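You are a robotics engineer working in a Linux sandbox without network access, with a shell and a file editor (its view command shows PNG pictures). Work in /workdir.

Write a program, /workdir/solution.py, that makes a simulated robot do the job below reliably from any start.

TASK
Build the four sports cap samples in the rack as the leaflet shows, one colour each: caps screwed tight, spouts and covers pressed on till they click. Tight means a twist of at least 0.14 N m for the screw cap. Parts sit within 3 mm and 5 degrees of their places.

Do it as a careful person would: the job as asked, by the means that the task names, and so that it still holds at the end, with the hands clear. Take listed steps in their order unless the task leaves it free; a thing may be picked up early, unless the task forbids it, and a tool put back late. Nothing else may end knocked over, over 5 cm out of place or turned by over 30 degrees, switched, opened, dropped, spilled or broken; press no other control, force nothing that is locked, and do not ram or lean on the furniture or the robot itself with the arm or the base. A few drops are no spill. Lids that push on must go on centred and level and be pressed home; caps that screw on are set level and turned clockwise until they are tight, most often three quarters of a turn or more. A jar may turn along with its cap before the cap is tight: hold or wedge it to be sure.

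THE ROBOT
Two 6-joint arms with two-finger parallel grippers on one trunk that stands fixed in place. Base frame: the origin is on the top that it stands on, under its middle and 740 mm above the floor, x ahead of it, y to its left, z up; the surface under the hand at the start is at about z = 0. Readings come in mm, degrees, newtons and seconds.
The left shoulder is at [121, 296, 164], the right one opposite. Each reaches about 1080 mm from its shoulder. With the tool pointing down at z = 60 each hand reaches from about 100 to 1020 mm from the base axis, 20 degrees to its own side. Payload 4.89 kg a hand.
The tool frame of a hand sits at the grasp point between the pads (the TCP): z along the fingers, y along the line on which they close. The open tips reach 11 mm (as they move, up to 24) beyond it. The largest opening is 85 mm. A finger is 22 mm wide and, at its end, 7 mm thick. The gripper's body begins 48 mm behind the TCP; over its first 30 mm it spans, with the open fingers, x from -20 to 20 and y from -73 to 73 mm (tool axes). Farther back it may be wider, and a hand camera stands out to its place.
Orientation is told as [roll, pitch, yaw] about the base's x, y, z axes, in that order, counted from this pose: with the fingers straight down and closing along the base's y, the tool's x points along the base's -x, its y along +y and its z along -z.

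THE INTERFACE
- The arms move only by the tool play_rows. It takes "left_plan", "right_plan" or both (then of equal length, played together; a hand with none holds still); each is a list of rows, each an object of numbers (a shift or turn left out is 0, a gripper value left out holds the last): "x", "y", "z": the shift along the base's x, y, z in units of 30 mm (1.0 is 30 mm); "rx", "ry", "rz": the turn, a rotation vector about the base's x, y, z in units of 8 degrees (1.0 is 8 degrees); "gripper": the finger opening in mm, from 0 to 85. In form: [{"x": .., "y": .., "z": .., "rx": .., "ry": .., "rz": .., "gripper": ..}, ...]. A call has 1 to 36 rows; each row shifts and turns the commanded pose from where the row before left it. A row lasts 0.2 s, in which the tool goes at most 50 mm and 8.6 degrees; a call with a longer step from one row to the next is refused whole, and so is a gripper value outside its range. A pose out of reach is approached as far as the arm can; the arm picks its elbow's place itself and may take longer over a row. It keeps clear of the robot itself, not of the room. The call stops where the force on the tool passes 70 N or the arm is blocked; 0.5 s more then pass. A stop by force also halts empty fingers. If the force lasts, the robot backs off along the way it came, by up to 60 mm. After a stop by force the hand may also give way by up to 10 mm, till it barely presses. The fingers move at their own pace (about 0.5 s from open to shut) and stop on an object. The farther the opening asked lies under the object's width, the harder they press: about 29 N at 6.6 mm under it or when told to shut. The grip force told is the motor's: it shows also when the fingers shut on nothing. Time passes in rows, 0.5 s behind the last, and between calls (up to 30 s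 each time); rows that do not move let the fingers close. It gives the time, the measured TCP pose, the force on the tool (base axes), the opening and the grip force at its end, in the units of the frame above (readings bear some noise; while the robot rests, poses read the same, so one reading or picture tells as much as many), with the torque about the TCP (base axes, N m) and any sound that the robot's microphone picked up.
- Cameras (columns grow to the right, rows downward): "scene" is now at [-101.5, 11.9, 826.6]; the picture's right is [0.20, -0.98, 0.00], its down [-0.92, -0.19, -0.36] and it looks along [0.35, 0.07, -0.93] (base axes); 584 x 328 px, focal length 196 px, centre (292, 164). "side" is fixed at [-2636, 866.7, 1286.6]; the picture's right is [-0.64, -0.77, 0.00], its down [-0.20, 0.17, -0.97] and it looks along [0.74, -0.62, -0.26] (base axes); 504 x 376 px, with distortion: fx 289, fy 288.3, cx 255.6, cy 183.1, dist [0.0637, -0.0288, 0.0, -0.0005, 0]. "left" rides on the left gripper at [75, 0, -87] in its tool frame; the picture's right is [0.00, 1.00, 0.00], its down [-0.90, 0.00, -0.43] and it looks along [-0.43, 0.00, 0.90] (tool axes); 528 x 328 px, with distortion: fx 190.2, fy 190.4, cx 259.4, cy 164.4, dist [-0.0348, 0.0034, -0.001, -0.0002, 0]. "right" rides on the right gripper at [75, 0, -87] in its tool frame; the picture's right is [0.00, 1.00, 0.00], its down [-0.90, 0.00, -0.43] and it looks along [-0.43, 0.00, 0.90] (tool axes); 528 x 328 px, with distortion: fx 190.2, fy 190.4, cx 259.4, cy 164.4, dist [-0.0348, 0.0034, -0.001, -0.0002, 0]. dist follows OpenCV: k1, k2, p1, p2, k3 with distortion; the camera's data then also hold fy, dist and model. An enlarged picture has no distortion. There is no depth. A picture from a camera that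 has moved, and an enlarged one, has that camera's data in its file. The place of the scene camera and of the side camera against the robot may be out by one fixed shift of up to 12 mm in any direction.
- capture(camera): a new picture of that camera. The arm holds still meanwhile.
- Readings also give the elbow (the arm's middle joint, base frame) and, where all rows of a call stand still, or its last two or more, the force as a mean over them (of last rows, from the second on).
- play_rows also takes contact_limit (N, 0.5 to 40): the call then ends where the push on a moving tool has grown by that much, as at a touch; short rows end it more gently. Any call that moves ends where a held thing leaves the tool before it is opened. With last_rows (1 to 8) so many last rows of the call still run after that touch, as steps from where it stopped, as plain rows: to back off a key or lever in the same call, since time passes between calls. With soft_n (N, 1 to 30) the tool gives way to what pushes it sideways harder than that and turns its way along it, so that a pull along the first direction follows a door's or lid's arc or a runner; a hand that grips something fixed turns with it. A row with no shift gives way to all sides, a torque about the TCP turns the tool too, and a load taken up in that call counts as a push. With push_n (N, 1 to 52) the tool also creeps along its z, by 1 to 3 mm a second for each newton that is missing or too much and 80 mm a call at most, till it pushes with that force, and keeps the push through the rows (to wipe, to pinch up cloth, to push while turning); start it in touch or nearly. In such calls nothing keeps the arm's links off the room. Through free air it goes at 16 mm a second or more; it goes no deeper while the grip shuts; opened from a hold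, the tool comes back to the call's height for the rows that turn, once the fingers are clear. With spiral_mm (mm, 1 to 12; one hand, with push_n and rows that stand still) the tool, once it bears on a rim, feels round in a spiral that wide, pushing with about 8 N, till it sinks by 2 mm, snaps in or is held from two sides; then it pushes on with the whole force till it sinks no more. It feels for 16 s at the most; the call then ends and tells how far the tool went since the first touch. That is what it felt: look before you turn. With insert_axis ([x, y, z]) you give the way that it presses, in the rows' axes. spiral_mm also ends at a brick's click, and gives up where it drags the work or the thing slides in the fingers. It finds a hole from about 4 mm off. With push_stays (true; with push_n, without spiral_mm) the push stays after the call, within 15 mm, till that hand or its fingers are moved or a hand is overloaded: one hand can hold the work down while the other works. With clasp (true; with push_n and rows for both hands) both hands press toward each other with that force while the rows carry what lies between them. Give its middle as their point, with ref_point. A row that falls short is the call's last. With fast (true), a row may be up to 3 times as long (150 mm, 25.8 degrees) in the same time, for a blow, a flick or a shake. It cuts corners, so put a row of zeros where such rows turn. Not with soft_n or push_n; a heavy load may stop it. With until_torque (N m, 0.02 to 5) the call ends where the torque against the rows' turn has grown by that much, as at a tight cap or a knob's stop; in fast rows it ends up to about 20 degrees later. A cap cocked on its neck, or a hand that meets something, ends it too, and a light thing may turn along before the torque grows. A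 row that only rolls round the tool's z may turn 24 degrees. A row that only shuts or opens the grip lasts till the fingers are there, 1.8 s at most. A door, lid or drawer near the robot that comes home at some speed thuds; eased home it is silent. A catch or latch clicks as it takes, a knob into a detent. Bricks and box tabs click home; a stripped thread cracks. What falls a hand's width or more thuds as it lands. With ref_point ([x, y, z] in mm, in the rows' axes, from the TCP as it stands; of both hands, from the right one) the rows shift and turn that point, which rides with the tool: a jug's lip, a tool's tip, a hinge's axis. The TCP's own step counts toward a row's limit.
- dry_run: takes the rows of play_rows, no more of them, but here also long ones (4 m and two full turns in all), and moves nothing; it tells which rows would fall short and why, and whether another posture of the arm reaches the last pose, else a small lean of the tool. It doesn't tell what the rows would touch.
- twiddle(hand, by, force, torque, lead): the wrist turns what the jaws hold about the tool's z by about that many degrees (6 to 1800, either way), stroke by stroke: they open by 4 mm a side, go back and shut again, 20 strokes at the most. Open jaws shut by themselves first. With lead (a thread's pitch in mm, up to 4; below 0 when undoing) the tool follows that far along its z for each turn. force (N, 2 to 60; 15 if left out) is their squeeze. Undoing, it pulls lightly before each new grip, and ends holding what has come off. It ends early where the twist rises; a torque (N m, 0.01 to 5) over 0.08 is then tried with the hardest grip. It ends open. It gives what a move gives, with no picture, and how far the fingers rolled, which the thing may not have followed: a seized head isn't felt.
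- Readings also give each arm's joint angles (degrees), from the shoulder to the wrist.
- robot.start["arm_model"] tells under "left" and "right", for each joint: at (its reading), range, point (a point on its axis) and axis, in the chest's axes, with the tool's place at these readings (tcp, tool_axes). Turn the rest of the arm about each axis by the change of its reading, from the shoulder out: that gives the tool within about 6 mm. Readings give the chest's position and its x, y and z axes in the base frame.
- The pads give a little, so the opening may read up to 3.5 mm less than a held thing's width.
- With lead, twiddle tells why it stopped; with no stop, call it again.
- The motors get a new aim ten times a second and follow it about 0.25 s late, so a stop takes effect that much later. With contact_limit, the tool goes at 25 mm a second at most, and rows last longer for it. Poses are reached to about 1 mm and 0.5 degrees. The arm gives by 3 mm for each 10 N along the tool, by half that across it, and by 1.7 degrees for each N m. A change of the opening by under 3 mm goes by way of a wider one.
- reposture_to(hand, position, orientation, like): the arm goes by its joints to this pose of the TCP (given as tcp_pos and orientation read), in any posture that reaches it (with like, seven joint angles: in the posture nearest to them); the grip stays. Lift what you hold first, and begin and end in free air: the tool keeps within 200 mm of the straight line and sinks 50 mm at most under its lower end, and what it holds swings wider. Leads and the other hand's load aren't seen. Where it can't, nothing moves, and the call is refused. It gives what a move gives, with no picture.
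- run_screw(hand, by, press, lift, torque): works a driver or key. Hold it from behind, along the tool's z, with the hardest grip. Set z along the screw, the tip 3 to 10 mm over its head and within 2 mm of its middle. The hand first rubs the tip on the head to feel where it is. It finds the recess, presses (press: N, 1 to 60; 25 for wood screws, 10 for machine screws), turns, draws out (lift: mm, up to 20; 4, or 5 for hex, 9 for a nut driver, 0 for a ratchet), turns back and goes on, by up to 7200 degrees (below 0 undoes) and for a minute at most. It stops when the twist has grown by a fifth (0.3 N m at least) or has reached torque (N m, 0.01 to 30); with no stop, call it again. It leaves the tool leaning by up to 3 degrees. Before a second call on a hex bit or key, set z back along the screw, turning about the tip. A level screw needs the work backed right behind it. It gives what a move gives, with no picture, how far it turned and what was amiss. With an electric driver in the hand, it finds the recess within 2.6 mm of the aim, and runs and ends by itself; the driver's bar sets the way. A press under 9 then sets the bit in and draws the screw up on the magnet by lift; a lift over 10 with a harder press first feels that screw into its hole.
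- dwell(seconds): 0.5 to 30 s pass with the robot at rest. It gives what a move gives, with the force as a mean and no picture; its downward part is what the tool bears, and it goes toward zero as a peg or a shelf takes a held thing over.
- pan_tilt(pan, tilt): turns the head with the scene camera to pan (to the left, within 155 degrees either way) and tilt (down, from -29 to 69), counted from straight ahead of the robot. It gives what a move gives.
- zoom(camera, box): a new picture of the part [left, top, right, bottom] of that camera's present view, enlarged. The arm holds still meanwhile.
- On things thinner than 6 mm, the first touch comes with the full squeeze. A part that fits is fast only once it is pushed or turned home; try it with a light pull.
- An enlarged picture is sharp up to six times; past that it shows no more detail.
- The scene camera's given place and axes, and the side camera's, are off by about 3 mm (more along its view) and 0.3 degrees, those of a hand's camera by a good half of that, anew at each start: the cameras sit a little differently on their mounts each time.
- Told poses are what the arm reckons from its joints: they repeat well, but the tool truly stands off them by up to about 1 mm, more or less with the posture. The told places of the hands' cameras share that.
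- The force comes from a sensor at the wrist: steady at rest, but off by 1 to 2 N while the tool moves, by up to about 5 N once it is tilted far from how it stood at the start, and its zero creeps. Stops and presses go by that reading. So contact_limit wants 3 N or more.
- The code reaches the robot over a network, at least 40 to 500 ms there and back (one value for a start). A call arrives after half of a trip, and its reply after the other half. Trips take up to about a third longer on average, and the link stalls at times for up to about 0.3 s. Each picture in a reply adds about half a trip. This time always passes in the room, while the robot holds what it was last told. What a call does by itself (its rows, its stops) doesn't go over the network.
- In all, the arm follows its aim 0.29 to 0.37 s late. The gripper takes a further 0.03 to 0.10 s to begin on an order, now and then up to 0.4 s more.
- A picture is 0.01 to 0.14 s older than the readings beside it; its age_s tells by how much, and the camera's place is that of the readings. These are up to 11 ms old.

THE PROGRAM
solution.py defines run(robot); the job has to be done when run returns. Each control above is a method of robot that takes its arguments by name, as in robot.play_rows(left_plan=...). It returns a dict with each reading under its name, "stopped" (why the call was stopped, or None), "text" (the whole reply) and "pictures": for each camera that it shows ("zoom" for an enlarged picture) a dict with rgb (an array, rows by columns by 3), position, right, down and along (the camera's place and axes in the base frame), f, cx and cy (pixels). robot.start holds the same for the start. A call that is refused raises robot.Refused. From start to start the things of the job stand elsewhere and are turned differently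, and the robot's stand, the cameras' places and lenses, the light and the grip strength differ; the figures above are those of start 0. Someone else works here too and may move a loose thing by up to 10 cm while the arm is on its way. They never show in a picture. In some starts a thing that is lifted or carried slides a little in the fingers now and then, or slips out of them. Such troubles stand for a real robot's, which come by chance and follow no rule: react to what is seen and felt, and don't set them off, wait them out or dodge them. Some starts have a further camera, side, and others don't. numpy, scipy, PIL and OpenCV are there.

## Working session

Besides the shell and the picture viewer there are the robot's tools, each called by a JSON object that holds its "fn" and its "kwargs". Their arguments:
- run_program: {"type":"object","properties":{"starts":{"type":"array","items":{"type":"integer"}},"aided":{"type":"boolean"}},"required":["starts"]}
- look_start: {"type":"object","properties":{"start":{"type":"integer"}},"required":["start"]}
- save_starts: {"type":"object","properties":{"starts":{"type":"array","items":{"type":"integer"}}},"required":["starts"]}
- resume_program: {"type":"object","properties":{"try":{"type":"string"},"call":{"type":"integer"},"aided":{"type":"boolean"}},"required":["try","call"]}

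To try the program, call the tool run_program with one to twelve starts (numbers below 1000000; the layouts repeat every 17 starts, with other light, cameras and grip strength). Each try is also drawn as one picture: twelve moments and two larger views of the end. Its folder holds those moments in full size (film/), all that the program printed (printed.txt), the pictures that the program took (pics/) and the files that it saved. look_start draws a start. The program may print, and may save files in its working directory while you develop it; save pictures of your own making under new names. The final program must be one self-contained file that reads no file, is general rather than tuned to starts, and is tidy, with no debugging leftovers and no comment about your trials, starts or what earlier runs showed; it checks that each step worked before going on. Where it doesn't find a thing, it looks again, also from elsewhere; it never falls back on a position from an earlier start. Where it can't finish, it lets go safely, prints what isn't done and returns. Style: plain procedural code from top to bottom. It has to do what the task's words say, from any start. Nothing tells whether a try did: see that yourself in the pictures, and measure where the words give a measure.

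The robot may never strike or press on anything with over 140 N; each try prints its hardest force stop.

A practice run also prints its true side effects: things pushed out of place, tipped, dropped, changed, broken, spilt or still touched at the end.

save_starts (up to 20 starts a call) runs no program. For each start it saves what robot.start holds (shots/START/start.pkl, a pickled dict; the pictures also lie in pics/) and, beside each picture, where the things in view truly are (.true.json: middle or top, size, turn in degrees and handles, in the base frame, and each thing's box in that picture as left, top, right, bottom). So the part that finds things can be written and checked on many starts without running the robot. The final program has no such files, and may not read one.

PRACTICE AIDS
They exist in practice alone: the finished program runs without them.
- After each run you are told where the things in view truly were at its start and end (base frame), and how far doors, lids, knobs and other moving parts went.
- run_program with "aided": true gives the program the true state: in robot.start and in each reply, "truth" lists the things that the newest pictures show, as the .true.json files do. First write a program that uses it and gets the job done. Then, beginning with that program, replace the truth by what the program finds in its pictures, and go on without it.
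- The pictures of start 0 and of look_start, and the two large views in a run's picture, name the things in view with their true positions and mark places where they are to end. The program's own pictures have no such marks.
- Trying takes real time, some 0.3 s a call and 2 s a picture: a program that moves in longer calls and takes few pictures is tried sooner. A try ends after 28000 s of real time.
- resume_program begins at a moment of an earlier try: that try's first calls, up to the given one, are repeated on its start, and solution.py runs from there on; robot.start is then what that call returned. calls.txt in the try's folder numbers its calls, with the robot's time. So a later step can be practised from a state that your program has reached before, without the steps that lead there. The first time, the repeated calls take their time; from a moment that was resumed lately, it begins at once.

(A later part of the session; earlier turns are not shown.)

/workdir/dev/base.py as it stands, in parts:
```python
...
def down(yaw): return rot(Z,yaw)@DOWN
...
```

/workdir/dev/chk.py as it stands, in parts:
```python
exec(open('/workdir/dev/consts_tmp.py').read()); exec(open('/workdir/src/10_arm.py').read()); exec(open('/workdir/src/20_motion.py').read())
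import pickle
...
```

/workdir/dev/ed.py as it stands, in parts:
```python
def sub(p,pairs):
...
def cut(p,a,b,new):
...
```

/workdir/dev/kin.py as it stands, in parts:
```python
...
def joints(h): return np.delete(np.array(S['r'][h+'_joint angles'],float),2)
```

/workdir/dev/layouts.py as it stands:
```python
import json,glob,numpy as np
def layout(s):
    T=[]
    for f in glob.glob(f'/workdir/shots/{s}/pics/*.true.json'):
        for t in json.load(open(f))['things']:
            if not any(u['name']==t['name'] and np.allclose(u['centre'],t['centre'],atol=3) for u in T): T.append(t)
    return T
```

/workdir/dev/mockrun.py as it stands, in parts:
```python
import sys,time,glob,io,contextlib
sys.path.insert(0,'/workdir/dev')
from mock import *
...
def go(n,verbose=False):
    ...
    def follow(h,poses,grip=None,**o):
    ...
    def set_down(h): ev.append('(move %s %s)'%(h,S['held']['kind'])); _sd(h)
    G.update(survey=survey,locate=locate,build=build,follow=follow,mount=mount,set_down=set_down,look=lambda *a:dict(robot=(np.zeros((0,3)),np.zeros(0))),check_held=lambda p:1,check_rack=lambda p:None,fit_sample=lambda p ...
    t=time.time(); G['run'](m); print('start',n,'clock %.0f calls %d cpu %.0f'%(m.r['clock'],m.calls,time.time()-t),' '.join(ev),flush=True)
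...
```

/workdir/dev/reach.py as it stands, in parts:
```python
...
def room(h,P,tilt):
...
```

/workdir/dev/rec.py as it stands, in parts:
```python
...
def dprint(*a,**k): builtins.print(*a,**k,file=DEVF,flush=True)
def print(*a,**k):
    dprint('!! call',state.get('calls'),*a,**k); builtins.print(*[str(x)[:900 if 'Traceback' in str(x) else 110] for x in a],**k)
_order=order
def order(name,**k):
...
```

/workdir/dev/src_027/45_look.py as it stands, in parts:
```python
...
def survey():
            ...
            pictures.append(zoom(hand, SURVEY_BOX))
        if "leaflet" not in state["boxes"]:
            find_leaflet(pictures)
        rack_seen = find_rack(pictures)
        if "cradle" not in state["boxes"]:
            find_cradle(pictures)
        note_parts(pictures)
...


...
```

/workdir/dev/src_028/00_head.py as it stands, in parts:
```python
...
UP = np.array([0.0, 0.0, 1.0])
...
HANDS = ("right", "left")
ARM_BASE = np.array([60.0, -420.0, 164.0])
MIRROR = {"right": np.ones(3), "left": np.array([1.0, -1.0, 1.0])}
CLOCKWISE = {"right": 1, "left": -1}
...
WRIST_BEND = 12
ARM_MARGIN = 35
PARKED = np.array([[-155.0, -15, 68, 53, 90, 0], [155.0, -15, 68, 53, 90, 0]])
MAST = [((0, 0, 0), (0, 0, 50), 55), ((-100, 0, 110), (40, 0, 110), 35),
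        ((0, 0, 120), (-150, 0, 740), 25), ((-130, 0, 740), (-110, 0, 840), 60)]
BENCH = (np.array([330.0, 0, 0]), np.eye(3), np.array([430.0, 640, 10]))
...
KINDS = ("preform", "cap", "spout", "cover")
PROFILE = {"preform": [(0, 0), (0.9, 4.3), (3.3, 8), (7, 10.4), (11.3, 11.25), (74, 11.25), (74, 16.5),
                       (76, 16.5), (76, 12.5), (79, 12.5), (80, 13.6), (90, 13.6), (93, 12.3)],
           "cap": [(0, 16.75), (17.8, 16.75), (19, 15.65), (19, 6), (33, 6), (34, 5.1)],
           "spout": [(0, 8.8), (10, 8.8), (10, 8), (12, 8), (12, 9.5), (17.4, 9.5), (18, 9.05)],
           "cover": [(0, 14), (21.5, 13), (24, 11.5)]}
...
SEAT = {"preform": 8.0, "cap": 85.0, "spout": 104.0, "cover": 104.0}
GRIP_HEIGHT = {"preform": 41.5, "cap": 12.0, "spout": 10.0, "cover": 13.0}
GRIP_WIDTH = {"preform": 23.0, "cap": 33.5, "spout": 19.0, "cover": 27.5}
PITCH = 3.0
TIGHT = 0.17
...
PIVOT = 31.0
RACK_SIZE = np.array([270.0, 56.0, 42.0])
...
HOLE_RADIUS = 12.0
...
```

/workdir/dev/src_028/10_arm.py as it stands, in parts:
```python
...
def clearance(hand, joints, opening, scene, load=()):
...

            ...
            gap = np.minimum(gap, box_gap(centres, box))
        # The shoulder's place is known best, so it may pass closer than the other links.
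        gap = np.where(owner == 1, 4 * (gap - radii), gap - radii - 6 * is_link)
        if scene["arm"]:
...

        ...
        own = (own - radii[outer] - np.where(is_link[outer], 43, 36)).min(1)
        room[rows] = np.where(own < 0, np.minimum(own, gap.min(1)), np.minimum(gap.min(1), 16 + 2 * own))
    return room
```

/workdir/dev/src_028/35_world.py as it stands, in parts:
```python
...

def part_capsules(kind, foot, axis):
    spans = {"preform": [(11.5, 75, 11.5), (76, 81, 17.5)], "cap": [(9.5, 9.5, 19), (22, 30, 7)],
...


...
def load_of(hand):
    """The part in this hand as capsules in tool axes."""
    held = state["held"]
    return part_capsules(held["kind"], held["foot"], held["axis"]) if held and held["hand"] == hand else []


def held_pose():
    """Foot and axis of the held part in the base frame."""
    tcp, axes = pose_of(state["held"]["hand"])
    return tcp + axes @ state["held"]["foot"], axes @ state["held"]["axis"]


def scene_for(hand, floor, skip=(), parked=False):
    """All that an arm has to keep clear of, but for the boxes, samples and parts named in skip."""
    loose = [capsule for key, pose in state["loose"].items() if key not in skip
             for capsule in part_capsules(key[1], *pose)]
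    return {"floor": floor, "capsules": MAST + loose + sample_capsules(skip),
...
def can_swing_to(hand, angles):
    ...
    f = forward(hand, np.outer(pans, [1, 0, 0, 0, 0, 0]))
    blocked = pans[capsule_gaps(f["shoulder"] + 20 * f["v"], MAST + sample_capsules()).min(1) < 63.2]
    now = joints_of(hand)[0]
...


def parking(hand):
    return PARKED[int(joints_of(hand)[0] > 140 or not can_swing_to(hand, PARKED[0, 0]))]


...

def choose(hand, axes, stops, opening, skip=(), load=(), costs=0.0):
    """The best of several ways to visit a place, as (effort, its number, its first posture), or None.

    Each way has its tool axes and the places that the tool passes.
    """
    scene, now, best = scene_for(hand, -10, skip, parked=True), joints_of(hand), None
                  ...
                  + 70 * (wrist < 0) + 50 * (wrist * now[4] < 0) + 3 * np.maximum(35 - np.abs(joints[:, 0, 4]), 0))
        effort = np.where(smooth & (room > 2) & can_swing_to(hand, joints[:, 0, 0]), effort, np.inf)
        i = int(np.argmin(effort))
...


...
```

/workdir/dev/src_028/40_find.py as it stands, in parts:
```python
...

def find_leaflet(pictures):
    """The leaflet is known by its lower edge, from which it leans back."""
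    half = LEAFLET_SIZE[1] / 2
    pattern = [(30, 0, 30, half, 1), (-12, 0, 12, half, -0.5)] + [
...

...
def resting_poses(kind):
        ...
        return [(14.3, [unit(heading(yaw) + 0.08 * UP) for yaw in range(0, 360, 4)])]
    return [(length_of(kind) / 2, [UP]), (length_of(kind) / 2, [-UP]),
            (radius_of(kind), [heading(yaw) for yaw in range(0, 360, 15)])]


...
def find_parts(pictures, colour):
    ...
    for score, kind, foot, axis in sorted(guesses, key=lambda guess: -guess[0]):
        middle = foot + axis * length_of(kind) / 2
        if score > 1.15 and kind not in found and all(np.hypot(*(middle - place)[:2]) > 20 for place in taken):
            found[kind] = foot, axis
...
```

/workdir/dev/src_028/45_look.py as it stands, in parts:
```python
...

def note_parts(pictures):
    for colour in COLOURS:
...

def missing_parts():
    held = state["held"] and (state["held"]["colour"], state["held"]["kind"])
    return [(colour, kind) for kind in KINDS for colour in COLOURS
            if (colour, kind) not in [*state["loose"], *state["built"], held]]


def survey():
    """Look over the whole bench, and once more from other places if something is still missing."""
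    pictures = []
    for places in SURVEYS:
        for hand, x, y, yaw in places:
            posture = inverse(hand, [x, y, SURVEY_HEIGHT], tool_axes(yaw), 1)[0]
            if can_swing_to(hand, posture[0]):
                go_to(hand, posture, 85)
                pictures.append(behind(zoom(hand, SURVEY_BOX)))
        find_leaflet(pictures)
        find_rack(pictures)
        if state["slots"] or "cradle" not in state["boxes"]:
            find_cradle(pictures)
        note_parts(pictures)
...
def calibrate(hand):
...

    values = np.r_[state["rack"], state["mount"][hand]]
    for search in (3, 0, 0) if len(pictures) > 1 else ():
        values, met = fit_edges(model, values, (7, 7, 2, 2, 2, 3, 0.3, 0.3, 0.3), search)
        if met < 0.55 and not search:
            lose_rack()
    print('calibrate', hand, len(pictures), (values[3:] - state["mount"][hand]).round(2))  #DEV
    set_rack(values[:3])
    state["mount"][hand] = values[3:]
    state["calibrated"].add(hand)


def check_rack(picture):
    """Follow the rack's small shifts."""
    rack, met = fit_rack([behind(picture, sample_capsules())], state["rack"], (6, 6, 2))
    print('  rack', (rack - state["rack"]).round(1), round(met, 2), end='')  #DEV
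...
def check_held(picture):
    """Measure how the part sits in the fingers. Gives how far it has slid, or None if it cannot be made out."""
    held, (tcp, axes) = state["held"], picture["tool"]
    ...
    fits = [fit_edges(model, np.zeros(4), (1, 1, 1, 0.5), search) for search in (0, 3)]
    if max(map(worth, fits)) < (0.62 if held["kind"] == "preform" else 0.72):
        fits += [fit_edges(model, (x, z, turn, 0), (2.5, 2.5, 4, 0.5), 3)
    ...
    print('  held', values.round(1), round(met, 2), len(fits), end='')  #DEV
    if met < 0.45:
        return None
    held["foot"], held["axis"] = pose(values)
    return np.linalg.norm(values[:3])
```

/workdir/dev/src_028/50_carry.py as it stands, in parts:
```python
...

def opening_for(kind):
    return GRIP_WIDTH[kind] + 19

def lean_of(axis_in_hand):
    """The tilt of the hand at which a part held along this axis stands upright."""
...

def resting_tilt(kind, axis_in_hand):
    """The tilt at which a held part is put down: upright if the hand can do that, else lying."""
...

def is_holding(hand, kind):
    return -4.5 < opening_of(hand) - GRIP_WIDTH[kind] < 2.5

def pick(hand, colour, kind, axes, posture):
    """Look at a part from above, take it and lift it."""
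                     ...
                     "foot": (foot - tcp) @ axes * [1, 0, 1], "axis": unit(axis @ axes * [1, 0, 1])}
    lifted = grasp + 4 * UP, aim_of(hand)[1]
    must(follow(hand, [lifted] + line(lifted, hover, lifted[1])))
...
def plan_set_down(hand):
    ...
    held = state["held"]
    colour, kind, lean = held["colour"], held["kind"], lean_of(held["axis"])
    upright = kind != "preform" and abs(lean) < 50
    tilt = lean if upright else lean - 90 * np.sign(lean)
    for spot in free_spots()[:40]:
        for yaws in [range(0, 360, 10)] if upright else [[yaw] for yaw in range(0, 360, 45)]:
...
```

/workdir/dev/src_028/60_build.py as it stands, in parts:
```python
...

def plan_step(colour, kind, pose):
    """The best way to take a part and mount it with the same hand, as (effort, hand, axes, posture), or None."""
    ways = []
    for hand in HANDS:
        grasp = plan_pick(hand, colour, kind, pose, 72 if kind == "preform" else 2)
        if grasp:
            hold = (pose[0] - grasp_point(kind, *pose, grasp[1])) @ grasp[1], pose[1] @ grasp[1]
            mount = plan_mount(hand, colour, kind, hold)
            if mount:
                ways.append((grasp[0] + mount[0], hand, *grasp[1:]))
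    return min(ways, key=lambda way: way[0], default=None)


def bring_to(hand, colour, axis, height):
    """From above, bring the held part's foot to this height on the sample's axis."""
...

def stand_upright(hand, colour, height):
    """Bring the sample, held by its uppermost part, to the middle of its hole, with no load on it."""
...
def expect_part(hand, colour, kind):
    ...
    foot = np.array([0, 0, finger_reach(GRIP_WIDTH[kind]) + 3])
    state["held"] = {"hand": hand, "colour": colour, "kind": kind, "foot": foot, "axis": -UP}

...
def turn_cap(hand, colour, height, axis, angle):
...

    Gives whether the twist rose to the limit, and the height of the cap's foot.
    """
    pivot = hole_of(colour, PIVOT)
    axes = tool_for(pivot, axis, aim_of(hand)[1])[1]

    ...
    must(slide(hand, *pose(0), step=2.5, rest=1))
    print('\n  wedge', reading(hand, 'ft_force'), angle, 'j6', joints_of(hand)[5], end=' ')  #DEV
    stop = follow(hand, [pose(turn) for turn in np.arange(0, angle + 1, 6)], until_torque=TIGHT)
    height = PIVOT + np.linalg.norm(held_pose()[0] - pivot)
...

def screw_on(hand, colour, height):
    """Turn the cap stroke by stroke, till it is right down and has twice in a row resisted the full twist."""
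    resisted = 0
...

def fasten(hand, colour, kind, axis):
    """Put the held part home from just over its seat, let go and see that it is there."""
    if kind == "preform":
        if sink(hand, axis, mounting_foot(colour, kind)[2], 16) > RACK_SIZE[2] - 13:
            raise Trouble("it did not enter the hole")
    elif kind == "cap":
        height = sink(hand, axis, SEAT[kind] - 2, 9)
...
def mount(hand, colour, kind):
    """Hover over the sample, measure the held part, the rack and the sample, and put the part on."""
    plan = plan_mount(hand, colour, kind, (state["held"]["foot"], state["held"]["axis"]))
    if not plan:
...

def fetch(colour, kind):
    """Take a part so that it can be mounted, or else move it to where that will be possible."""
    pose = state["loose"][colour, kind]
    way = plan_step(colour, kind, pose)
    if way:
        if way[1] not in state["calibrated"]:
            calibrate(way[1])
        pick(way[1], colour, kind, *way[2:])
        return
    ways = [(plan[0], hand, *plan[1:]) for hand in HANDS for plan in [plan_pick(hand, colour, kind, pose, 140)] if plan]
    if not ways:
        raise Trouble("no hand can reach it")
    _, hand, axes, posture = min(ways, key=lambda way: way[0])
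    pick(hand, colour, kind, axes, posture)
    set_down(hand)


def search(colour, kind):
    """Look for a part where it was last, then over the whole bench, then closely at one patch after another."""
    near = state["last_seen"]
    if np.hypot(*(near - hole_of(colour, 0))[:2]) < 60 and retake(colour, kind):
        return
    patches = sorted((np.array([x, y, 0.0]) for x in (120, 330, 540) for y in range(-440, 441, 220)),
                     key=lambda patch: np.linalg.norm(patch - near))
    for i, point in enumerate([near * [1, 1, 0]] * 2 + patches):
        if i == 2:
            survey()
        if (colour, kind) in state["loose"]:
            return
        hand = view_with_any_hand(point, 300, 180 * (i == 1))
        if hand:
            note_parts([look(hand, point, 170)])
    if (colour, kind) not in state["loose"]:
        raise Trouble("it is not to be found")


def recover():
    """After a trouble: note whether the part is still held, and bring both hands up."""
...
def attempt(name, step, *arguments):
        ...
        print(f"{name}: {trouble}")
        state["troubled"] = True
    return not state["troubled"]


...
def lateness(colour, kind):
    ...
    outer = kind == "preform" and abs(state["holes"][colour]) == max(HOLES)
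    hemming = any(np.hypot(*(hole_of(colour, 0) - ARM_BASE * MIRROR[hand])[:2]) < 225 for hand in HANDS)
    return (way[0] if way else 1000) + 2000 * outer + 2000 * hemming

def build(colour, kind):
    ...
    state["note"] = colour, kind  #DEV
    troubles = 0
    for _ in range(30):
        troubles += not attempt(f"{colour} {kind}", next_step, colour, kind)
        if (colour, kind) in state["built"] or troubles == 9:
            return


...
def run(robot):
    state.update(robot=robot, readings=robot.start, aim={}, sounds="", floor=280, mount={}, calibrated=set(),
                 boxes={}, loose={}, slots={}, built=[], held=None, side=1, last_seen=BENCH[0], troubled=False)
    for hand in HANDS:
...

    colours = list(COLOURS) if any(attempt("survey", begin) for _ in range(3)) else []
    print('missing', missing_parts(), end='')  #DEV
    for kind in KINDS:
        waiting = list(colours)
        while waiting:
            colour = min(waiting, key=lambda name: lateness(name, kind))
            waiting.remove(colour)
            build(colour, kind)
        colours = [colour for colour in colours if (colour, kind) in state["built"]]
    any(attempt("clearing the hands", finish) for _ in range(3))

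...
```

```bash
cd /workdir/dev && export OMP_NUM_THREADS=1 OPENBLAS_NUM_THREADS=1
cat > /tmp/edit1.py <<'E'
import sys; sys.path.insert(0,'/workdir/dev')
from ed import *
sub('00_head.py',[("ARM_MARGIN = 35\n","ARM_MARGIN = 35\nSHOULDER_RADIUS = 74\nSHOULDER_SWEEP = 240\n")])
sub('10_arm.py',[("""        # The shoulder's place is known best, so it may pass closer than the other links.
        gap = np.where(owner == 1, 4 * (gap - radii), gap - radii - 6 * is_link)""",
"""        # The shoulder's place is known best, so it may pass closer than the other links.
        gap = np.where(owner == 1, 4 * (gap - SHOULDER_RADIUS), gap - radii - 6 * is_link)""")])
sub('35_world.py',[("MAST + sample_capsules()).min(1) < 63.2]","MAST + sample_capsules()).min(1) < SHOULDER_RADIUS + 3]"),
("""def parking(hand):
    return PARKED[int(joints_of(hand)[0] > 140 or not can_swing_to(hand, PARKED[0, 0]))]
""",'''def hems_in(hand, colour):
    """Whether this sample will stand where the shoulder swings."""
    return "rack" in state["boxes"] and np.hypot(*(hole_of(colour, 0) - ARM_BASE * MIRROR[hand])[:2]) < SHOULDER_SWEEP


def parking(hand):
    """An arm parks on its outer side, unless the samples would shut it in there."""
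    inner = joints_of(hand)[0] > 140 or any(hems_in(hand, colour) for colour in COLOURS)
    return PARKED[int(inner)] if can_swing_to(hand, PARKED[int(inner), 0]) else PARKED[int(not inner)]
'''),
("def choose(hand, axes, stops, opening, skip=(), load=(), costs=0.0):","def choose(hand, axes, stops, opening, skip=(), load=(), costs=0.0, least=2, turning=False):"),
("""    Each way has its tool axes and the places that the tool passes.
""","""    Each way has its tool axes and the places that the tool passes, with at least this much room. For turning,
    the wrist should be wound back and have room all round.
"""),
("""        effort = np.where(smooth & (room > 2) &""","""        if turning:
            effort += 0.5 * CLOCKWISE[hand] * joints[:, 0, 5] + 90 + 600 * np.mean(room < least)
        effort = np.where(smooth & (room > least) &"""),
])
sub('40_find.py',[("""    return [(length_of(kind) / 2, [UP]), (length_of(kind) / 2, [-UP]),
            (radius_of(kind), [heading(yaw) for yaw in range(0, 360, 15)])]
""","""    around = [heading(yaw) for yaw in range(0, 360, 15)]
    on_its_neck = [(14.0, [unit(axis - 0.7 * UP) for axis in around])] if kind == "cap" else []
    return [(length_of(kind) / 2, [UP]), (length_of(kind) / 2, [-UP]), (radius_of(kind), around)] + on_its_neck
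""")])
cut('45_look.py',"def note_parts","def survey",'''def missing_parts():
    held = state["held"] and (state["held"]["colour"], state["held"]["kind"])
    return [(colour, kind) for kind in KINDS for colour in COLOURS
            if (colour, kind) not in [*state["loose"], *state["built"], held]]


def note_parts(pictures):
    """Note the missing parts that these pictures show at places where no other part is known to be."""
    missing = missing_parts()
    known = [middle_of(kind, pose) for (_, kind), pose in state["loose"].items()]
    for colour in [colour for colour in COLOURS if colour in dict(missing)]:
        for kind, pose in find_parts(pictures, colour).items():
            if (colour, kind) in missing and all(np.linalg.norm(middle_of(kind, pose) - at) > 16 for at in known):
                state["loose"][colour, kind] = pose
                if kind == "preform":
                    state["slots"].pop(colour, None)


''')
sub('35_world.py',[("def part_capsules",'''def middle_of(kind, pose):
    return pose[0] + pose[1] * length_of(kind) / 2


def part_capsules''')])
sub('40_find.py',[("""        middle = foot + axis * length_of(kind) / 2
        if score""","""        middle = middle_of(kind, (foot, axis))
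        if score""")])
sub('45_look.py',[("""        find_leaflet(pictures)
        find_rack(pictures)
""","""        if "leaflet" not in state["boxes"]:
            find_leaflet(pictures)
        if "rack" not in state["boxes"]:
            find_rack(pictures)
""")])
cut('45_look.py',"    values = np.r_[state[\"rack\"], state[\"mount\"][hand]]","    set_rack(values[:3])",'''    values = np.r_[state["rack"], state["mount"][hand]]
    if len(pictures) > 1:
        # A camera that sits off its told place shifts the rack in each view by an offset that turns with the hand.
        places = np.array([fit_rack([picture], state["rack"], (9, 9, 2))[0] for picture in pictures])
        rows = np.concatenate([np.c_[np.eye(2), -picture["tool"][1][:2, :2]] for picture in pictures])
        x, y, *offset = np.linalg.lstsq(rows, places[:, :2].ravel(), rcond=None)[0]
        spread = (7, 7, 2, 2, 2, 3, 0.3, 0.3, 0.3)
        guesses = [np.r_[x, y, places[:, 2].mean(), values[3:5] + offset, values[5:]], values]
        fits = [fit_edges(model, fit_edges(model, guess, spread, 3)[0], spread) for guess in guesses]
        values, met = max(fits, key=lambda fit: fit[1])
        print('calibrate', hand, len(pictures), (values[3:] - state["mount"][hand]).round(2), round(met, 2))  #DEV
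        if met < 0.55:
            lose_rack()
''')
sub('45_look.py',[("""< (0.62 if held["kind"] == "preform" else 0.72):""","< 0.72:")])

cut('50_carry.py',"def opening_for","def lean_of","")
cut('50_carry.py',"def resting_tilt","def is_holding",'''def resting_tilt(axis_in_hand, steepest=50):
    """The tilt at which a held part is put down, and whether it then stands: it does if the hand can lean so far."""
    lean = lean_of(axis_in_hand)
    if abs(axis_in_hand[1]) > 0.7:
        return 0.0, False
    return (lean, True) if abs(lean) < steepest else (lean - 90 * np.sign(lean), False)


def grasp_point(kind, pose, axes, offset=0.0):
    """Where the TCP goes so that the pads take the part deeply and miss the bench, now and when it is put down."""
    grip = pose[0] + GRIP_HEIGHT[kind] * pose[1]
    tilt, stands = resting_tilt(pose[1] @ axes, 72 if kind == "preform" else 50)
    height = GRIP_HEIGHT[kind] if stands else GRIP_WIDTH[kind] / 2
    depths = [(z - 3 - (9 + abs(offset)) * np.sqrt(1.0001 - cosine ** 2)) / cosine
              for z, cosine in ((grip[2], -axes[2, 2]), (height, np.cos(np.radians(tilt))))]
    return grip - (finger_reach(GRIP_WIDTH[kind]) - min(*depths, 12)) * axes[:, 2] + offset * axes[:, 0]


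def plan_pick(hand, colour, kind, pose, most, cramped=False):
    """The best grasp with at most this angle to the part's axis, or None.

    Gives (effort, hand, hover posture, tool axes, offset, opening). A cramped part may be taken crosswise, off the
    middle of the pads and with less room. After troubles, chance varies the choice.
    """
    any_way = abs(pose[1][2]) > 0.7 or (cramped and kind != "preform")
    yaws = azimuth(pose[1]) + np.arange(0, 360, (15 if cramped else 10) if any_way else 180)
    tilts = (0, 20, 30, 40, 45) if kind == "preform" else (0, 15, 30, 45)
    tools = [tool_axes(yaw, tilt) for yaw in yaws for tilt in sorted({*tilts, *np.negative(tilts)})]
    grasps = [(axes, offset) for axes in tools for offset in ((-7, 0, 7) if cramped else (0,))
              if cramped or abs(lean_of(pose[1] @ axes)) < most]
    if not grasps:
        return None
    axes, offsets = (np.array(column) for column in zip(*grasps))
    if cramped:
        costs = 5 * np.abs(offsets) + 300 * (1 + axes[:, 2, 2]) + 200 * np.abs(np.sin(2 * np.arcsin(0.999 * axes[:, :, 1] @ pose[1])))
    else:
        costs = 5 * np.abs(np.abs(lean_of(pose[1] @ axes)) - 48 * (kind == "preform"))
    costs += state["random"].uniform(0, 40 * state["troubles"], len(costs))
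    points = np.array([grasp_point(kind, pose, *grasp) for grasp in grasps])
    back = axes[:, :, 2] * ((hover_height(axes) - points[:, 2]) / axes[:, 2, 2])[:, None]
    stops = np.stack([points + share * back for share in (1, 0.7, 0.45, 0.2, 0)], 1)
    skip = [(colour, kind)]
    if kind == "preform" and colour in state["slots"]:
        skip += ["cradle"] + [(name, kind) for name in state["slots"]]
    opening = GRIP_WIDTH[kind] + (11 if cramped else 19)
    best = choose(hand, axes, stops, opening, skip, costs=costs, least=-2 if cramped else 2)
    return best and (best[0], hand, best[2], *grasps[best[1]], opening)


def plan_place(hand, kind, hold, foot, tilt, yaws, skip=(), turning=False):
    """The best hover posture over the place where a held part's foot is to be, as (effort, posture), or None."""
    load = part_capsules(kind, *hold)
    axes = np.array([tool_axes(yaw, tilt) for yaw in yaws])
    goal = foot - axes @ hold[0]
    lift = UP * (hover_height(axes, load) - goal[:, 2])[:, None]
    away = -45 * axes[:, :, 2]
    stops = np.stack([goal + lift - 20 * axes[:, :, 0] * (abs(tilt) < 20), goal + lift, goal + lift / 2, goal,
                      goal + away, goal + away + lift / 2, goal + away * [1, 1, 0] + lift], 1)
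    best = choose(hand, axes, stops, GRIP_WIDTH[kind] + 12, skip, turning=turning)
    return best and (best[0], best[2])


def locate(hand, colour, kind):
    """Look closely at where a part is thought to be. Gives its pose, or None if it is not there any more."""
    foot, axis = state["loose"].pop((colour, kind))
    middle = state["last_seen"] = middle_of(kind, (foot, axis))
    if kind == "preform" and colour in state["slots"]:
        picture = look(hand, middle, 85)
        cradle, met = fit_cradle([picture], state["cradle"], state["slots"].values(), (6, 6, 2))
        *pose, part_met = fit_part(picture, kind, *slot_pose(cradle, state["slots"][colour]), (2, 2, 1))
        print('  cradle', (cradle - state["cradle"]).round(1), round(met, 2), round(part_met, 2), end='')  #DEV
        if part_met > 0.25 and colour_at([picture], stroke(middle - 30 * axis, middle + 20 * axis, 15)[0]) == colour:
            set_cradle(cradle)
            state["loose"][colour, kind] = tuple(pose)
    else:
        pose = find_parts([look(hand, middle, 15 + length_of(kind) * 0.7)], colour).get(kind)
        if pose:
            print('  part', pose[0].round(), (pose[0] - foot).round(1), round(pose[1][2], 1), end='')  #DEV
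            state["loose"][colour, kind] = pose
    return state["loose"].get((colour, kind))


''')
cut('50_carry.py',"def pick(","    lifted = ",'''def pick(colour, kind, hand, posture, axes, offset, opening):
    """Look at a part from above, take it and lift it."""
    before = state["loose"][colour, kind]
    go_to(hand, posture, opening)
    pose = locate(hand, colour, kind)
    if not pose or np.linalg.norm(pose[0] - before[0]) > 8 or pose[1] @ before[1] < 0.98:
        raise Trouble("it is not where it was")
    if abs(pose[1][2]) < 0.7:
        axes = rot(UP, azimuth(pose[1]) - azimuth(before[1])) @ axes
    hover, grasp = aim_of(hand)[0], grasp_point(kind, pose, axes, offset)
    must(slide(hand, grasp + axes[:, 2] * 45 / axes[2, 2], axes))
    stop = slide(hand, grasp, step=5, rest=1, contact_limit=7)
    if not stop:
        tcp, axes = pose_of(hand)
        set_grip(hand, 0)
        print('  width', opening_of(hand), 'lean', round(float(lean_of(pose[1] @ axes))), offset, opening, end='')  #DEV
    if stop or not is_holding(hand, kind):
        set_grip(hand, opening)
        must(slide(hand, hover))
        raise Trouble("the fingers did not get it")
    foot, axis = state["loose"].pop((colour, kind))
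    if kind == "preform":
        state["slots"].pop(colour, None)
    # The pads centre the part, and turn it along or across them.
    grip, axis = (foot + GRIP_HEIGHT[kind] * axis - tcp) @ axes * [1, 0, 1], axis @ axes
    axis = unit(axis * ([0, 1, 0] if abs(axis[1]) > 0.7 else [1, 0, 1]))
    state["held"] = {"hand": hand, "colour": colour, "kind": kind, "foot": grip - GRIP_HEIGHT[kind] * axis,
                     "axis": axis, "tries": 0}
''')
sub('50_carry.py',[("""    colour, kind, lean = held["colour"], held["kind"], lean_of(held["axis"])
    upright = kind != "preform" and abs(lean) < 50
    tilt = lean if upright else lean - 90 * np.sign(lean)
""","""    colour, kind = held["colour"], held["kind"]
    tilt, upright = resting_tilt(held["axis"], 0 if kind == "preform" else 50)
""")])

cut('60_build.py',"def plan_step","def bring_to",'''def plan_step(colour, kind, pose):
    """The best grasp with which the same hand can also mount the part, or None."""
    ways = []
    for hand in HANDS:
        grasp = plan_pick(hand, colour, kind, pose, 72 if kind == "preform" else 2)
        if grasp:
            axes = grasp[3]
            place = plan_mount(hand, colour, kind, ((pose[0] - grasp_point(kind, pose, axes)) @ axes, pose[1] @ axes))
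            if place:
                ways.append((grasp[0] + place[0], *grasp[1:]))
    return min(ways, key=lambda way: way[0], default=None)


''')
sub('60_build.py',[("def stand_upright",'''def insert(hand, colour):
    """Lower a preform into its hole. Where it catches on the rim, lift it and give way to the rim's push."""
    heights, radii = np.array(PROFILE["preform"][:5]).T
    free = reading(hand, "ft_force")
    for _ in range(7):
        before = pose_of(hand)[0]
        depth = RACK_SIZE[2] - sink(hand, UP, mounting_foot(colour, "preform")[2], 12)
        if not 1.5 < depth < 14:
            break
        push = (pose_of(hand)[0] - before + 0.15 * (reading(hand, "ft_force") - free)) * [1, 1, 0]
        must(slide(hand, aim_of(hand)[0] + 2 * UP + (HOLE_RADIUS - np.interp(depth, heights, radii)) * unit(push), rest=1))
    if depth < 10:
        raise Trouble("it did not enter the hole")


def stand_upright'''),
("""        if sink(hand, axis, mounting_foot(colour, kind)[2], 16) > RACK_SIZE[2] - 13:
            raise Trouble("it did not enter the hole")
""","        insert(hand, colour)\n"),
(""""foot": foot, "axis": -UP}""",""""foot": foot, "axis": -UP, "tries": 0}""")])
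cut('60_build.py',"    Gives whether the twist rose to the limit","    pivot = hole_of(colour, PIVOT)\n    axes = tool_for",'''    Gives whether the twist rose to the limit, and the angle turned.
    """
''')
cut('60_build.py',"    print('\\n  wedge'","def fasten",'''    start = joints_of(hand)[5]
    print('\\n  wedge', reading(hand, 'ft_force'), angle, 'j6', start, end=' ')  #DEV
    stop = follow(hand, [pose(turn) for turn in np.arange(0, angle + 1, 6)], until_torque=TIGHT)
    turned = abs(joints_of(hand)[5] - start)
    print('->', reading(hand, 'ft_force'), round(turned), 'h', round(height, 1), round(PIVOT + np.linalg.norm(held_pose()[0] - pivot), 1), (stop or '')[30:45], end='')  #DEV
    stand_upright(hand, colour, max(height - PITCH * turned / 360, SEAT["cap"]))
    return "torque" in (stop or ""), turned


def screw_on(hand, colour, height):
    """Turn the cap stroke by stroke, till it is right down and has twice in a row resisted the full twist."""
    resisted, total = 0, 0
    while total < 2400:
        axis, first, last = plan_stroke(hand, colour, np.interp(total, (700, 1600), (6, 8)))
        if first:
            regrip(hand, colour, height, first)
        risen, turned = turn_cap(hand, colour, height, axis, last - first)
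        turned = max(turned, 60 if risen else 25)
        total, height = total + turned, max(height - PITCH * turned / 360, SEAT["cap"])
        resisted = resisted + 1 if risen and height < SEAT["cap"] + 1 else 0
        if resisted == 2:
            return
    raise Trouble("it did not get tight")


''')
sub('60_build.py',[("screw_on(hand, colour, height)\n        except","screw_on(hand, colour, max(height, SEAT[kind]))\n        except")])
cut('60_build.py',"    plan = plan_mount(hand, colour, kind, (state[\"held\"][\"foot\"], state[\"held\"][\"axis\"]))","    check_rack(picture)",'''    held = state["held"]
    held["tries"] += 1
    stands = resting_tilt(held["axis"], 72 if kind == "preform" else 8)[1]
    plan = stands and held["tries"] < 3 and plan_mount(hand, colour, kind, (held["foot"], held["axis"]))
    if not plan:
        set_down(hand)
        return
    go_to(hand, plan[1])
    foot, axis = held_pose()
    picture = look(hand, [foot, foot + length_of(kind) * axis, hole_of(colour, RACK_SIZE[2])], 24)
    if kind != "preform" and check_held(picture) > 2.5:
        set_down(hand)
        raise Trouble("it had slid in the fingers")
''')
sub('45_look.py',[("Gives how far it has slid, or None if it cannot be made out.","Gives how far it has slid; no end, if it cannot be made out."),
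("""    if met < 0.45:
        return None""","""    if met < 0.45:
        return np.inf"""),("return np.linalg.norm(values[:3])\n","return np.linalg.norm(values[:3] * [1, 1, 0.5])\n")])
cut('60_build.py',"def fetch","def recover",'''def fetch(colour, kind):
    """Take a part so that it can be mounted, or else move it or turn it over so that this will be possible."""
    pose = state["loose"][colour, kind]
    way = plan_step(colour, kind, pose)
    for cramped in (False, True):
        way = way or min(filter(None, (plan_pick(hand, colour, kind, pose, 140, cramped) for hand in HANDS)),
                         key=lambda way: way[0], default=None)
    if not way:
        state["last_seen"] = middle_of(kind, state["loose"].pop((colour, kind)))
        raise Trouble("no hand can reach it")
    if way[1] not in state["calibrated"]:
        calibrate(way[1])
    pick(colour, kind, *way[1:])


def search(colour, kind):
    """Look for a part where it was last, then at one patch of the bench after another, and check each find closely."""
    near = state["last_seen"] * [1, 1, 0]
    if np.linalg.norm(near - hole_of(colour, 0)) < 60 and retake(colour, kind):
        return
    patches = sorted((np.array([x, y, 0.0]) for x in (120, 330, 540) for y in range(-440, 441, 220)),
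                     key=lambda patch: np.linalg.norm(patch - near))
    for i, point in enumerate([near, near] + patches):
        if i == 8 or (i == 2 and kind == "preform"):
            survey()
        if (colour, kind) not in state["loose"]:
            hand = view_with_any_hand(point, 300, 180 * (i == 1) + 90 * state["troubles"])
            note_parts([look(hand, point, 170)] if hand else [])
        if (colour, kind) in state["loose"]:
            hand = view_with_any_hand(middle_of(kind, state["loose"][colour, kind]), 185, 0)
            if not hand or locate(hand, colour, kind):
                return
    state["troubles"] += 2
    raise Trouble("it is not to be found")


''')
sub('60_build.py',[("""    hemming = any(np.hypot(*(hole_of(colour, 0) - ARM_BASE * MIRROR[hand])[:2]) < 225 for hand in HANDS)
    return (way[0] if way else 1000) + 2000 * outer + 2000 * hemming""","""    return (way[0] if way else 1000) + 2000 * outer + 2000 * any(hems_in(hand, colour) for hand in HANDS)"""),
("""    troubles = 0
    for _ in range(30):
        troubles += not attempt(f"{colour} {kind}", next_step, colour, kind)
        if (colour, kind) in state["built"] or troubles == 9:
            return
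""","""    for _ in range(50):
        if (colour, kind) in state["built"] or state["troubles"] > 14:
            break
        attempt(f"{colour} {kind}", next_step, colour, kind)
    state["troubles"] = 0


def build_all():
    """Follow the leaflet: all preforms, then all caps, then all spouts, then all covers."""
    colours = list(COLOURS)
    for kind in KINDS:
        waiting = [colour for colour in colours if (colour, kind) not in state["built"]]
        while waiting:
            colour = min(waiting, key=lambda name: lateness(name, kind))
            waiting.remove(colour)
            build(colour, kind)
        colours = [colour for colour in colours if (colour, kind) in state["built"]]
"""),
("""        state["troubled"] = True
""","""        state["troubled"] = True
        state["troubles"] += 1
"""),
("side=1, last_seen=BENCH[0], troubled=False)","side=1, last_seen=BENCH[0], troubled=False,\n                 troubles=0, random=np.random.default_rng(1))")])
cut('60_build.py',"    colours = list(COLOURS) if any(attempt","    any(attempt(\"clearing",'''    if any(attempt("survey", begin) for _ in range(3)):
        print('missing', missing_parts(), end='')  #DEV
        build_all()
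''')
E
python3 /tmp/edit1.py && cd .. && ./build.sh dev && sed -i 's/check_held=lambda p:1/check_held=lambda p:1/' dev/mockrun.py && python3 -m pyflakes solution.py 2>&1 | head; (timeout 550 python3 dev/mockrun.py 0 7 > /tmp/m1.txt 2>&1 & timeout 550 python3 dev/mockrun.py 11 4 > /tmp/m2.txt 2>&1; wait); cat /tmp/m1.txt /tmp/m2.txt | cut -c1-500
```

```text
python3.13: can't open file '/workdir/dev/dev/mockrun.py': [Errno 2] No such file or directory
python3.13: can't open file '/workdir/dev/dev/mockrun.py': [Errno 2] No such file or directory  File "/tmp/edit1.py", line 332
    ""","""    for _ in range(50):
        ^^^^^^^^^^^^^^^^^^^^^^^^^^
SyntaxError: invalid syntax. Perhaps you forgot a comma?
```

```bash
cd /workdir && export OMP_NUM_THREADS=1 OPENBLAS_NUM_THREADS=1 && python3 - <<'E'
s=open('/tmp/edit1.py').read()
s=s.replace('''""","""    for _ in range(50):''','''""",\'\'\'    for _ in range(50):''').replace('''if (colour, kind) in state["built"]]
"""),
("""        state["troubled"] = True''','''if (colour, kind) in state["built"]]
\'\'\'),
("""        state["troubled"] = True''')
open('/tmp/edit1.py','w').write(s)
E
python3 /tmp/edit1.py && ./build.sh dev && (timeout 550 python3 dev/mockrun.py 0 7 > /tmp/m1.txt 2>&1 & timeout 550 python3 dev/mockrun.py 11 4 > /tmp/m2.txt 2>&1; wait); cat /tmp/m1.txt /tmp/m2.txt | cut -c1-500
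```

```text
1762 lines
MOCK jump left [110. -49.  96. 102. 114. 170.] [ 140.  -44.   93.   95.  140. -168.]
yellow cap: hand out of reach
All four samples are built.
start 0 clock 762 calls 337 cpu 13 L L L L L 342 312 12 L 336 318 12 L 156 156 156 156 30 12 L 48 126 126 126 126 102 12 L L L L L R R R
All four samples are built.
start 7 clock 763 calls 316 cpu 11 L L L L L 336 318 12 L 330 324 12 L 336 318 12 L 342 312 12 L L L L (move left spout) R R R R L
All four samples are built.
start 11 clock 751 calls 297 cpu 11 L L L L L 336 318 12 L 336 318 12 L 342 312 12 L (move left cap) R 270 276 108 12 ? ? R L L L L R
All four samples are built.
start 4 clock 649 calls 283 cpu 9 L L L L L 342 312 12 L 336 318 12 L 336 318 12 L 336 318 12 L L L (move left spout) L ? L L L ?
```

```bash
cd /workdir && export OMP_NUM_THREADS=1 OPENBLAS_NUM_THREADS=1 && cat dev/mock.py | head -70
```

```text
import sys,pickle,runpy,time,numpy as np
sys.path.insert(0,'/workdir/dev')
from layouts import layout
from scipy.spatial.transform import Rotation
class Mock:
    class Refused(Exception): pass
    def __init__(s,n,G):
        s.G=G; s.start=pickle.load(open(f'/workdir/shots/{n}/start.pkl','rb')); s.r=dict(s.start); s.T=layout(n); s.start['truth']=s.T; s.calls=0; s.pics=0
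        s.q={h:np.delete(s.r[h+'_joint angles'],2) for h in('left','right')}
        s.p={h:(G['forward'](h,s.q[h])['tcp'][0],G['forward'](h,s.q[h])['axes'][0]) for h in s.q}
    def reply(s,**k):
        r=dict(s.r,stopped=None,truth=s.T,pictures={},**k); s.calls+=1
        for h in s.q:
            r[h+'_tcp_pos']=s.p[h][0].tolist(); r[h+'_orientation']=Rotation.from_matrix(s.p[h][1]@s.G['FINGERS_DOWN']).as_euler('xyz',degrees=True).tolist(); r[h+'_joint angles']=np.insert(s.q[h],2,0).tolist()
        return r
    def play_rows(s,left_plan=None,right_plan=None,**k):
        for h,plan in(('left',left_plan),('right',right_plan)):
            for row in plan or []:
                d=np.array([row.get(a,0) for a in 'xyz'])*30; w=np.array([row.get('r'+a,0) for a in 'xyz'])*8
                roll=np.linalg.norm(np.cross(w,s.p[h][1][:,2]))<.5
                if np.linalg.norm(d)>50 or np.linalg.norm(w)>(24 if roll else 8.6): raise s.Refused(f'long row {d} {w}')
                p=(s.p[h][0]+d,Rotation.from_rotvec(w,degrees=True).as_matrix()@s.p[h][1])
                s.G['WRIST_BEND']-=11; q=s.G['inverse'](h,*p,np.sign(s.q[h][4]))[0]; s.G['WRIST_BEND']+=11
                if not np.isfinite(q).all() or np.abs(q-s.q[h]).max()>60: print('MOCK jump',h,s.q[h].round(),q.round()); return s.reply(**{'hand out of reach':1})
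                s.p[h]=p; s.q[h]=q; s.r['clock']+=.2 if 'contact_limit' not in k else max(.2,np.linalg.norm(d)/25)
                if 'gripper' in row: s.r[h+'_opening']=max(row['gripper'],getattr(s,'width',0))
        s.r['clock']+=.8
        return s.reply()
    def reposture_to(s,hand,position,orientation,like):
        s.q[hand]=np.delete(like,2); f=s.G['forward'](hand,s.q[hand]); s.p[hand]=(f['tcp'][0],f['axes'][0]); s.r['clock']+=1.5; return s.reply()
    def zoom(s,camera,box):
        s.pics+=1; r=s.reply(); r['pictures']={'zoom':dict(s.start['pictures'][camera])}; return r
    def dwell(s,seconds): s.r['clock']+=seconds; return s.reply()
if __name__=='__main__':
    for n in sys.argv[2:]:
        G={}; exec(compile(open(sys.argv[1]).read(),sys.argv[1],'exec'),G); G['dump']=lambda:None
        m=Mock(int(n),G); t=time.time(); G['run'](m); print('== start',n,'clock %.0f calls %d pics %d cpu %.0f'%(m.r['clock'],m.calls,m.pics,time.time()-t),flush=True)
```

```bash
cd /workdir && export OMP_NUM_THREADS=1 OPENBLAS_NUM_THREADS=1 && sed -i "s/print('MOCK jump',h,s.q\[h\].round(),q.round())/print('MOCK jump',h,s.q[h].round(),q.round(),s.p[h][0].round(),d.round(1),w.round(1),[f.function for f in __import__('inspect').stack(0)[2:8]])/" dev/mock.py && python3 dev/mockrun.py 0 | cut -c1-400
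```

```text
MOCK jump left [110. -49.  96. 102. 114. 170.] [ 140.  -44.   93.   95.  140. -168.] [-40. 239. 668.] [-3.  28.3 25.8] [-5.4  0.8 -0.1] ['follow', 'follow', 'travel', 'go_to', 'pick', 'fetch']
yellow cap: hand out of reach
All four samples are built.
start 0 clock 762 calls 337 cpu 12 L L L L L 342 312 12 L 336 318 12 L 156 156 156 156 30 12 L 48 126 126 126 126 102 12 L L L L L R R R
```

```bash
cd /workdir && export OMP_NUM_THREADS=1 OPENBLAS_NUM_THREADS=1 && cat > /tmp/edit2.py <<'E'
import sys; sys.path.insert(0,'/workdir/dev')
from ed import *
sub('10_arm.py',[("""        room[rows] = np.where(own < 0, np.minimum(own, gap.min(1)), np.minimum(gap.min(1), 16 + 2 * own))
""","""        # Rows cannot steer a wrist that stands right over the column.
        aside = 3 * (np.hypot(*(f["wrist3"] - f["base"])[:, :2].T) - 141)
        room[rows] = np.min([gap.min(1), aside, np.where(own < 0, own - 2, 16 + 2 * own)], 0)
""")])
sub('60_build.py',[("""    stands = resting_tilt(held["axis"], 72 if kind == "preform" else 8)[1]
    plan = stands and held["tries"] < 3 and plan_mount(hand, colour, kind, (held["foot"], held["axis"]))
""","""    if kind == "preform":
        well_held = resting_tilt(held["axis"], 72)[1]
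    else:
        well_held = resting_tilt(held["axis"], 8)[1] and abs(held["foot"][0]) < 4
    plan = well_held and held["tries"] < 3 and plan_mount(hand, colour, kind, (held["foot"], held["axis"]))
""")])
E
python3 /tmp/edit2.py
python3 - <<'E'
s=open('/workdir/dev/rec.py').read()
s=s.replace("dprint('!! call',state.get('calls'),*a,**k); builtins.print(*[str(x)[:900 if 'Traceback' in str(x) else 110] for x in a],**k)",
"dprint('!! call',state.get('calls'),*a,**k)\n    if any(w in str(a) for w in('Traceback','Not done','All four','end clock')): builtins.print(*[str(x)[-900:] for x in a],**k)")
open('/workdir/dev/rec.py','w').write(s)
E
cat > dev/drop.py <<'E'

# ---- dev stress test: let each part fall once on its way
_follow=follow; DROPPED=set(); RNG=np.random.default_rng(int(abs(hash(time.time()))%2**31))
def follow(hand,poses,grip=None,**o):
    held=state['held']
    if held and held['hand']==hand and (held['colour'],held['kind']) not in DROPPED and inspect.stack(0)[1].function=='travel':
        DROPPED.add((held['colour'],held['kind'])); k=int(RNG.integers(0,len(poses))) if RNG.random()<.75 else 0
        rows=[];last=aim_of(hand)
        for p in poses[:k+3]:
            st=np.r_[(p[0]-last[0])/30,turn_between(last[1],p[1])/8]; rows.append(dict(zip(("x","y","z","rx","ry","rz"),map(float,st)))); last=p
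        rows[k]['gripper']=float(GRIP_WIDTH[held['kind']]+25)
        order('play_rows',**{hand+'_plan':rows[:36]}); state['aim'][hand]=None
        if k>=36: set_grip(hand,60)
        dprint('\n DROP at',poses[k][0].round(),end=''); return 'dropped'
    return _follow(hand,poses,grip,**o)
E
./build.sh dev dev/drop.py && (timeout 550 python3 dev/mockrun.py 0 7 14 > /tmp/m1.txt 2>&1 & timeout 550 python3 dev/mockrun.py 11 2 6 > /tmp/m2.txt 2>&1; wait); cat /tmp/m1.txt /tmp/m2.txt | cut -c1-400
```

```text
1784 lines
All four samples are built.
start 0 clock 763 calls 339 cpu 11 L L L L L 342 312 12 L 336 318 12 L 156 156 156 156 30 12 L 48 126 126 126 126 102 12 L L L L L R R R
All four samples are built.
start 7 clock 763 calls 316 cpu 10 L L L L L 336 318 12 L 330 324 12 L 336 318 12 L 342 312 12 L L L L (move left spout) R R R R L
All four samples are built.
start 14 clock 757 calls 328 cpu 11 L L L L L 336 318 12 L 336 318 12 L 336 318 12 L 336 318 12 L L L L (move left spout) L L L L L (move left cover) L
All four samples are built.
start 11 clock 751 calls 297 cpu 10 L L L L L 336 318 12 L 336 318 12 L 342 312 12 L (move left cap) R 270 276 108 12 ? ? R L L L L R
All four samples are built.
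start 2 clock 714 calls 312 cpu 11 L L L L L 336 318 12 L 336 318 12 L 336 318 12 L 336 318 12 L L L L (move left spout) L L L L L
All four samples are built.
start 6 clock 796 calls 321 cpu 12 L R R R R 342 312 12 R 336 318 12 R 336 318 12 R (move right cap) L 318 336 12 L L L L L L L R
```

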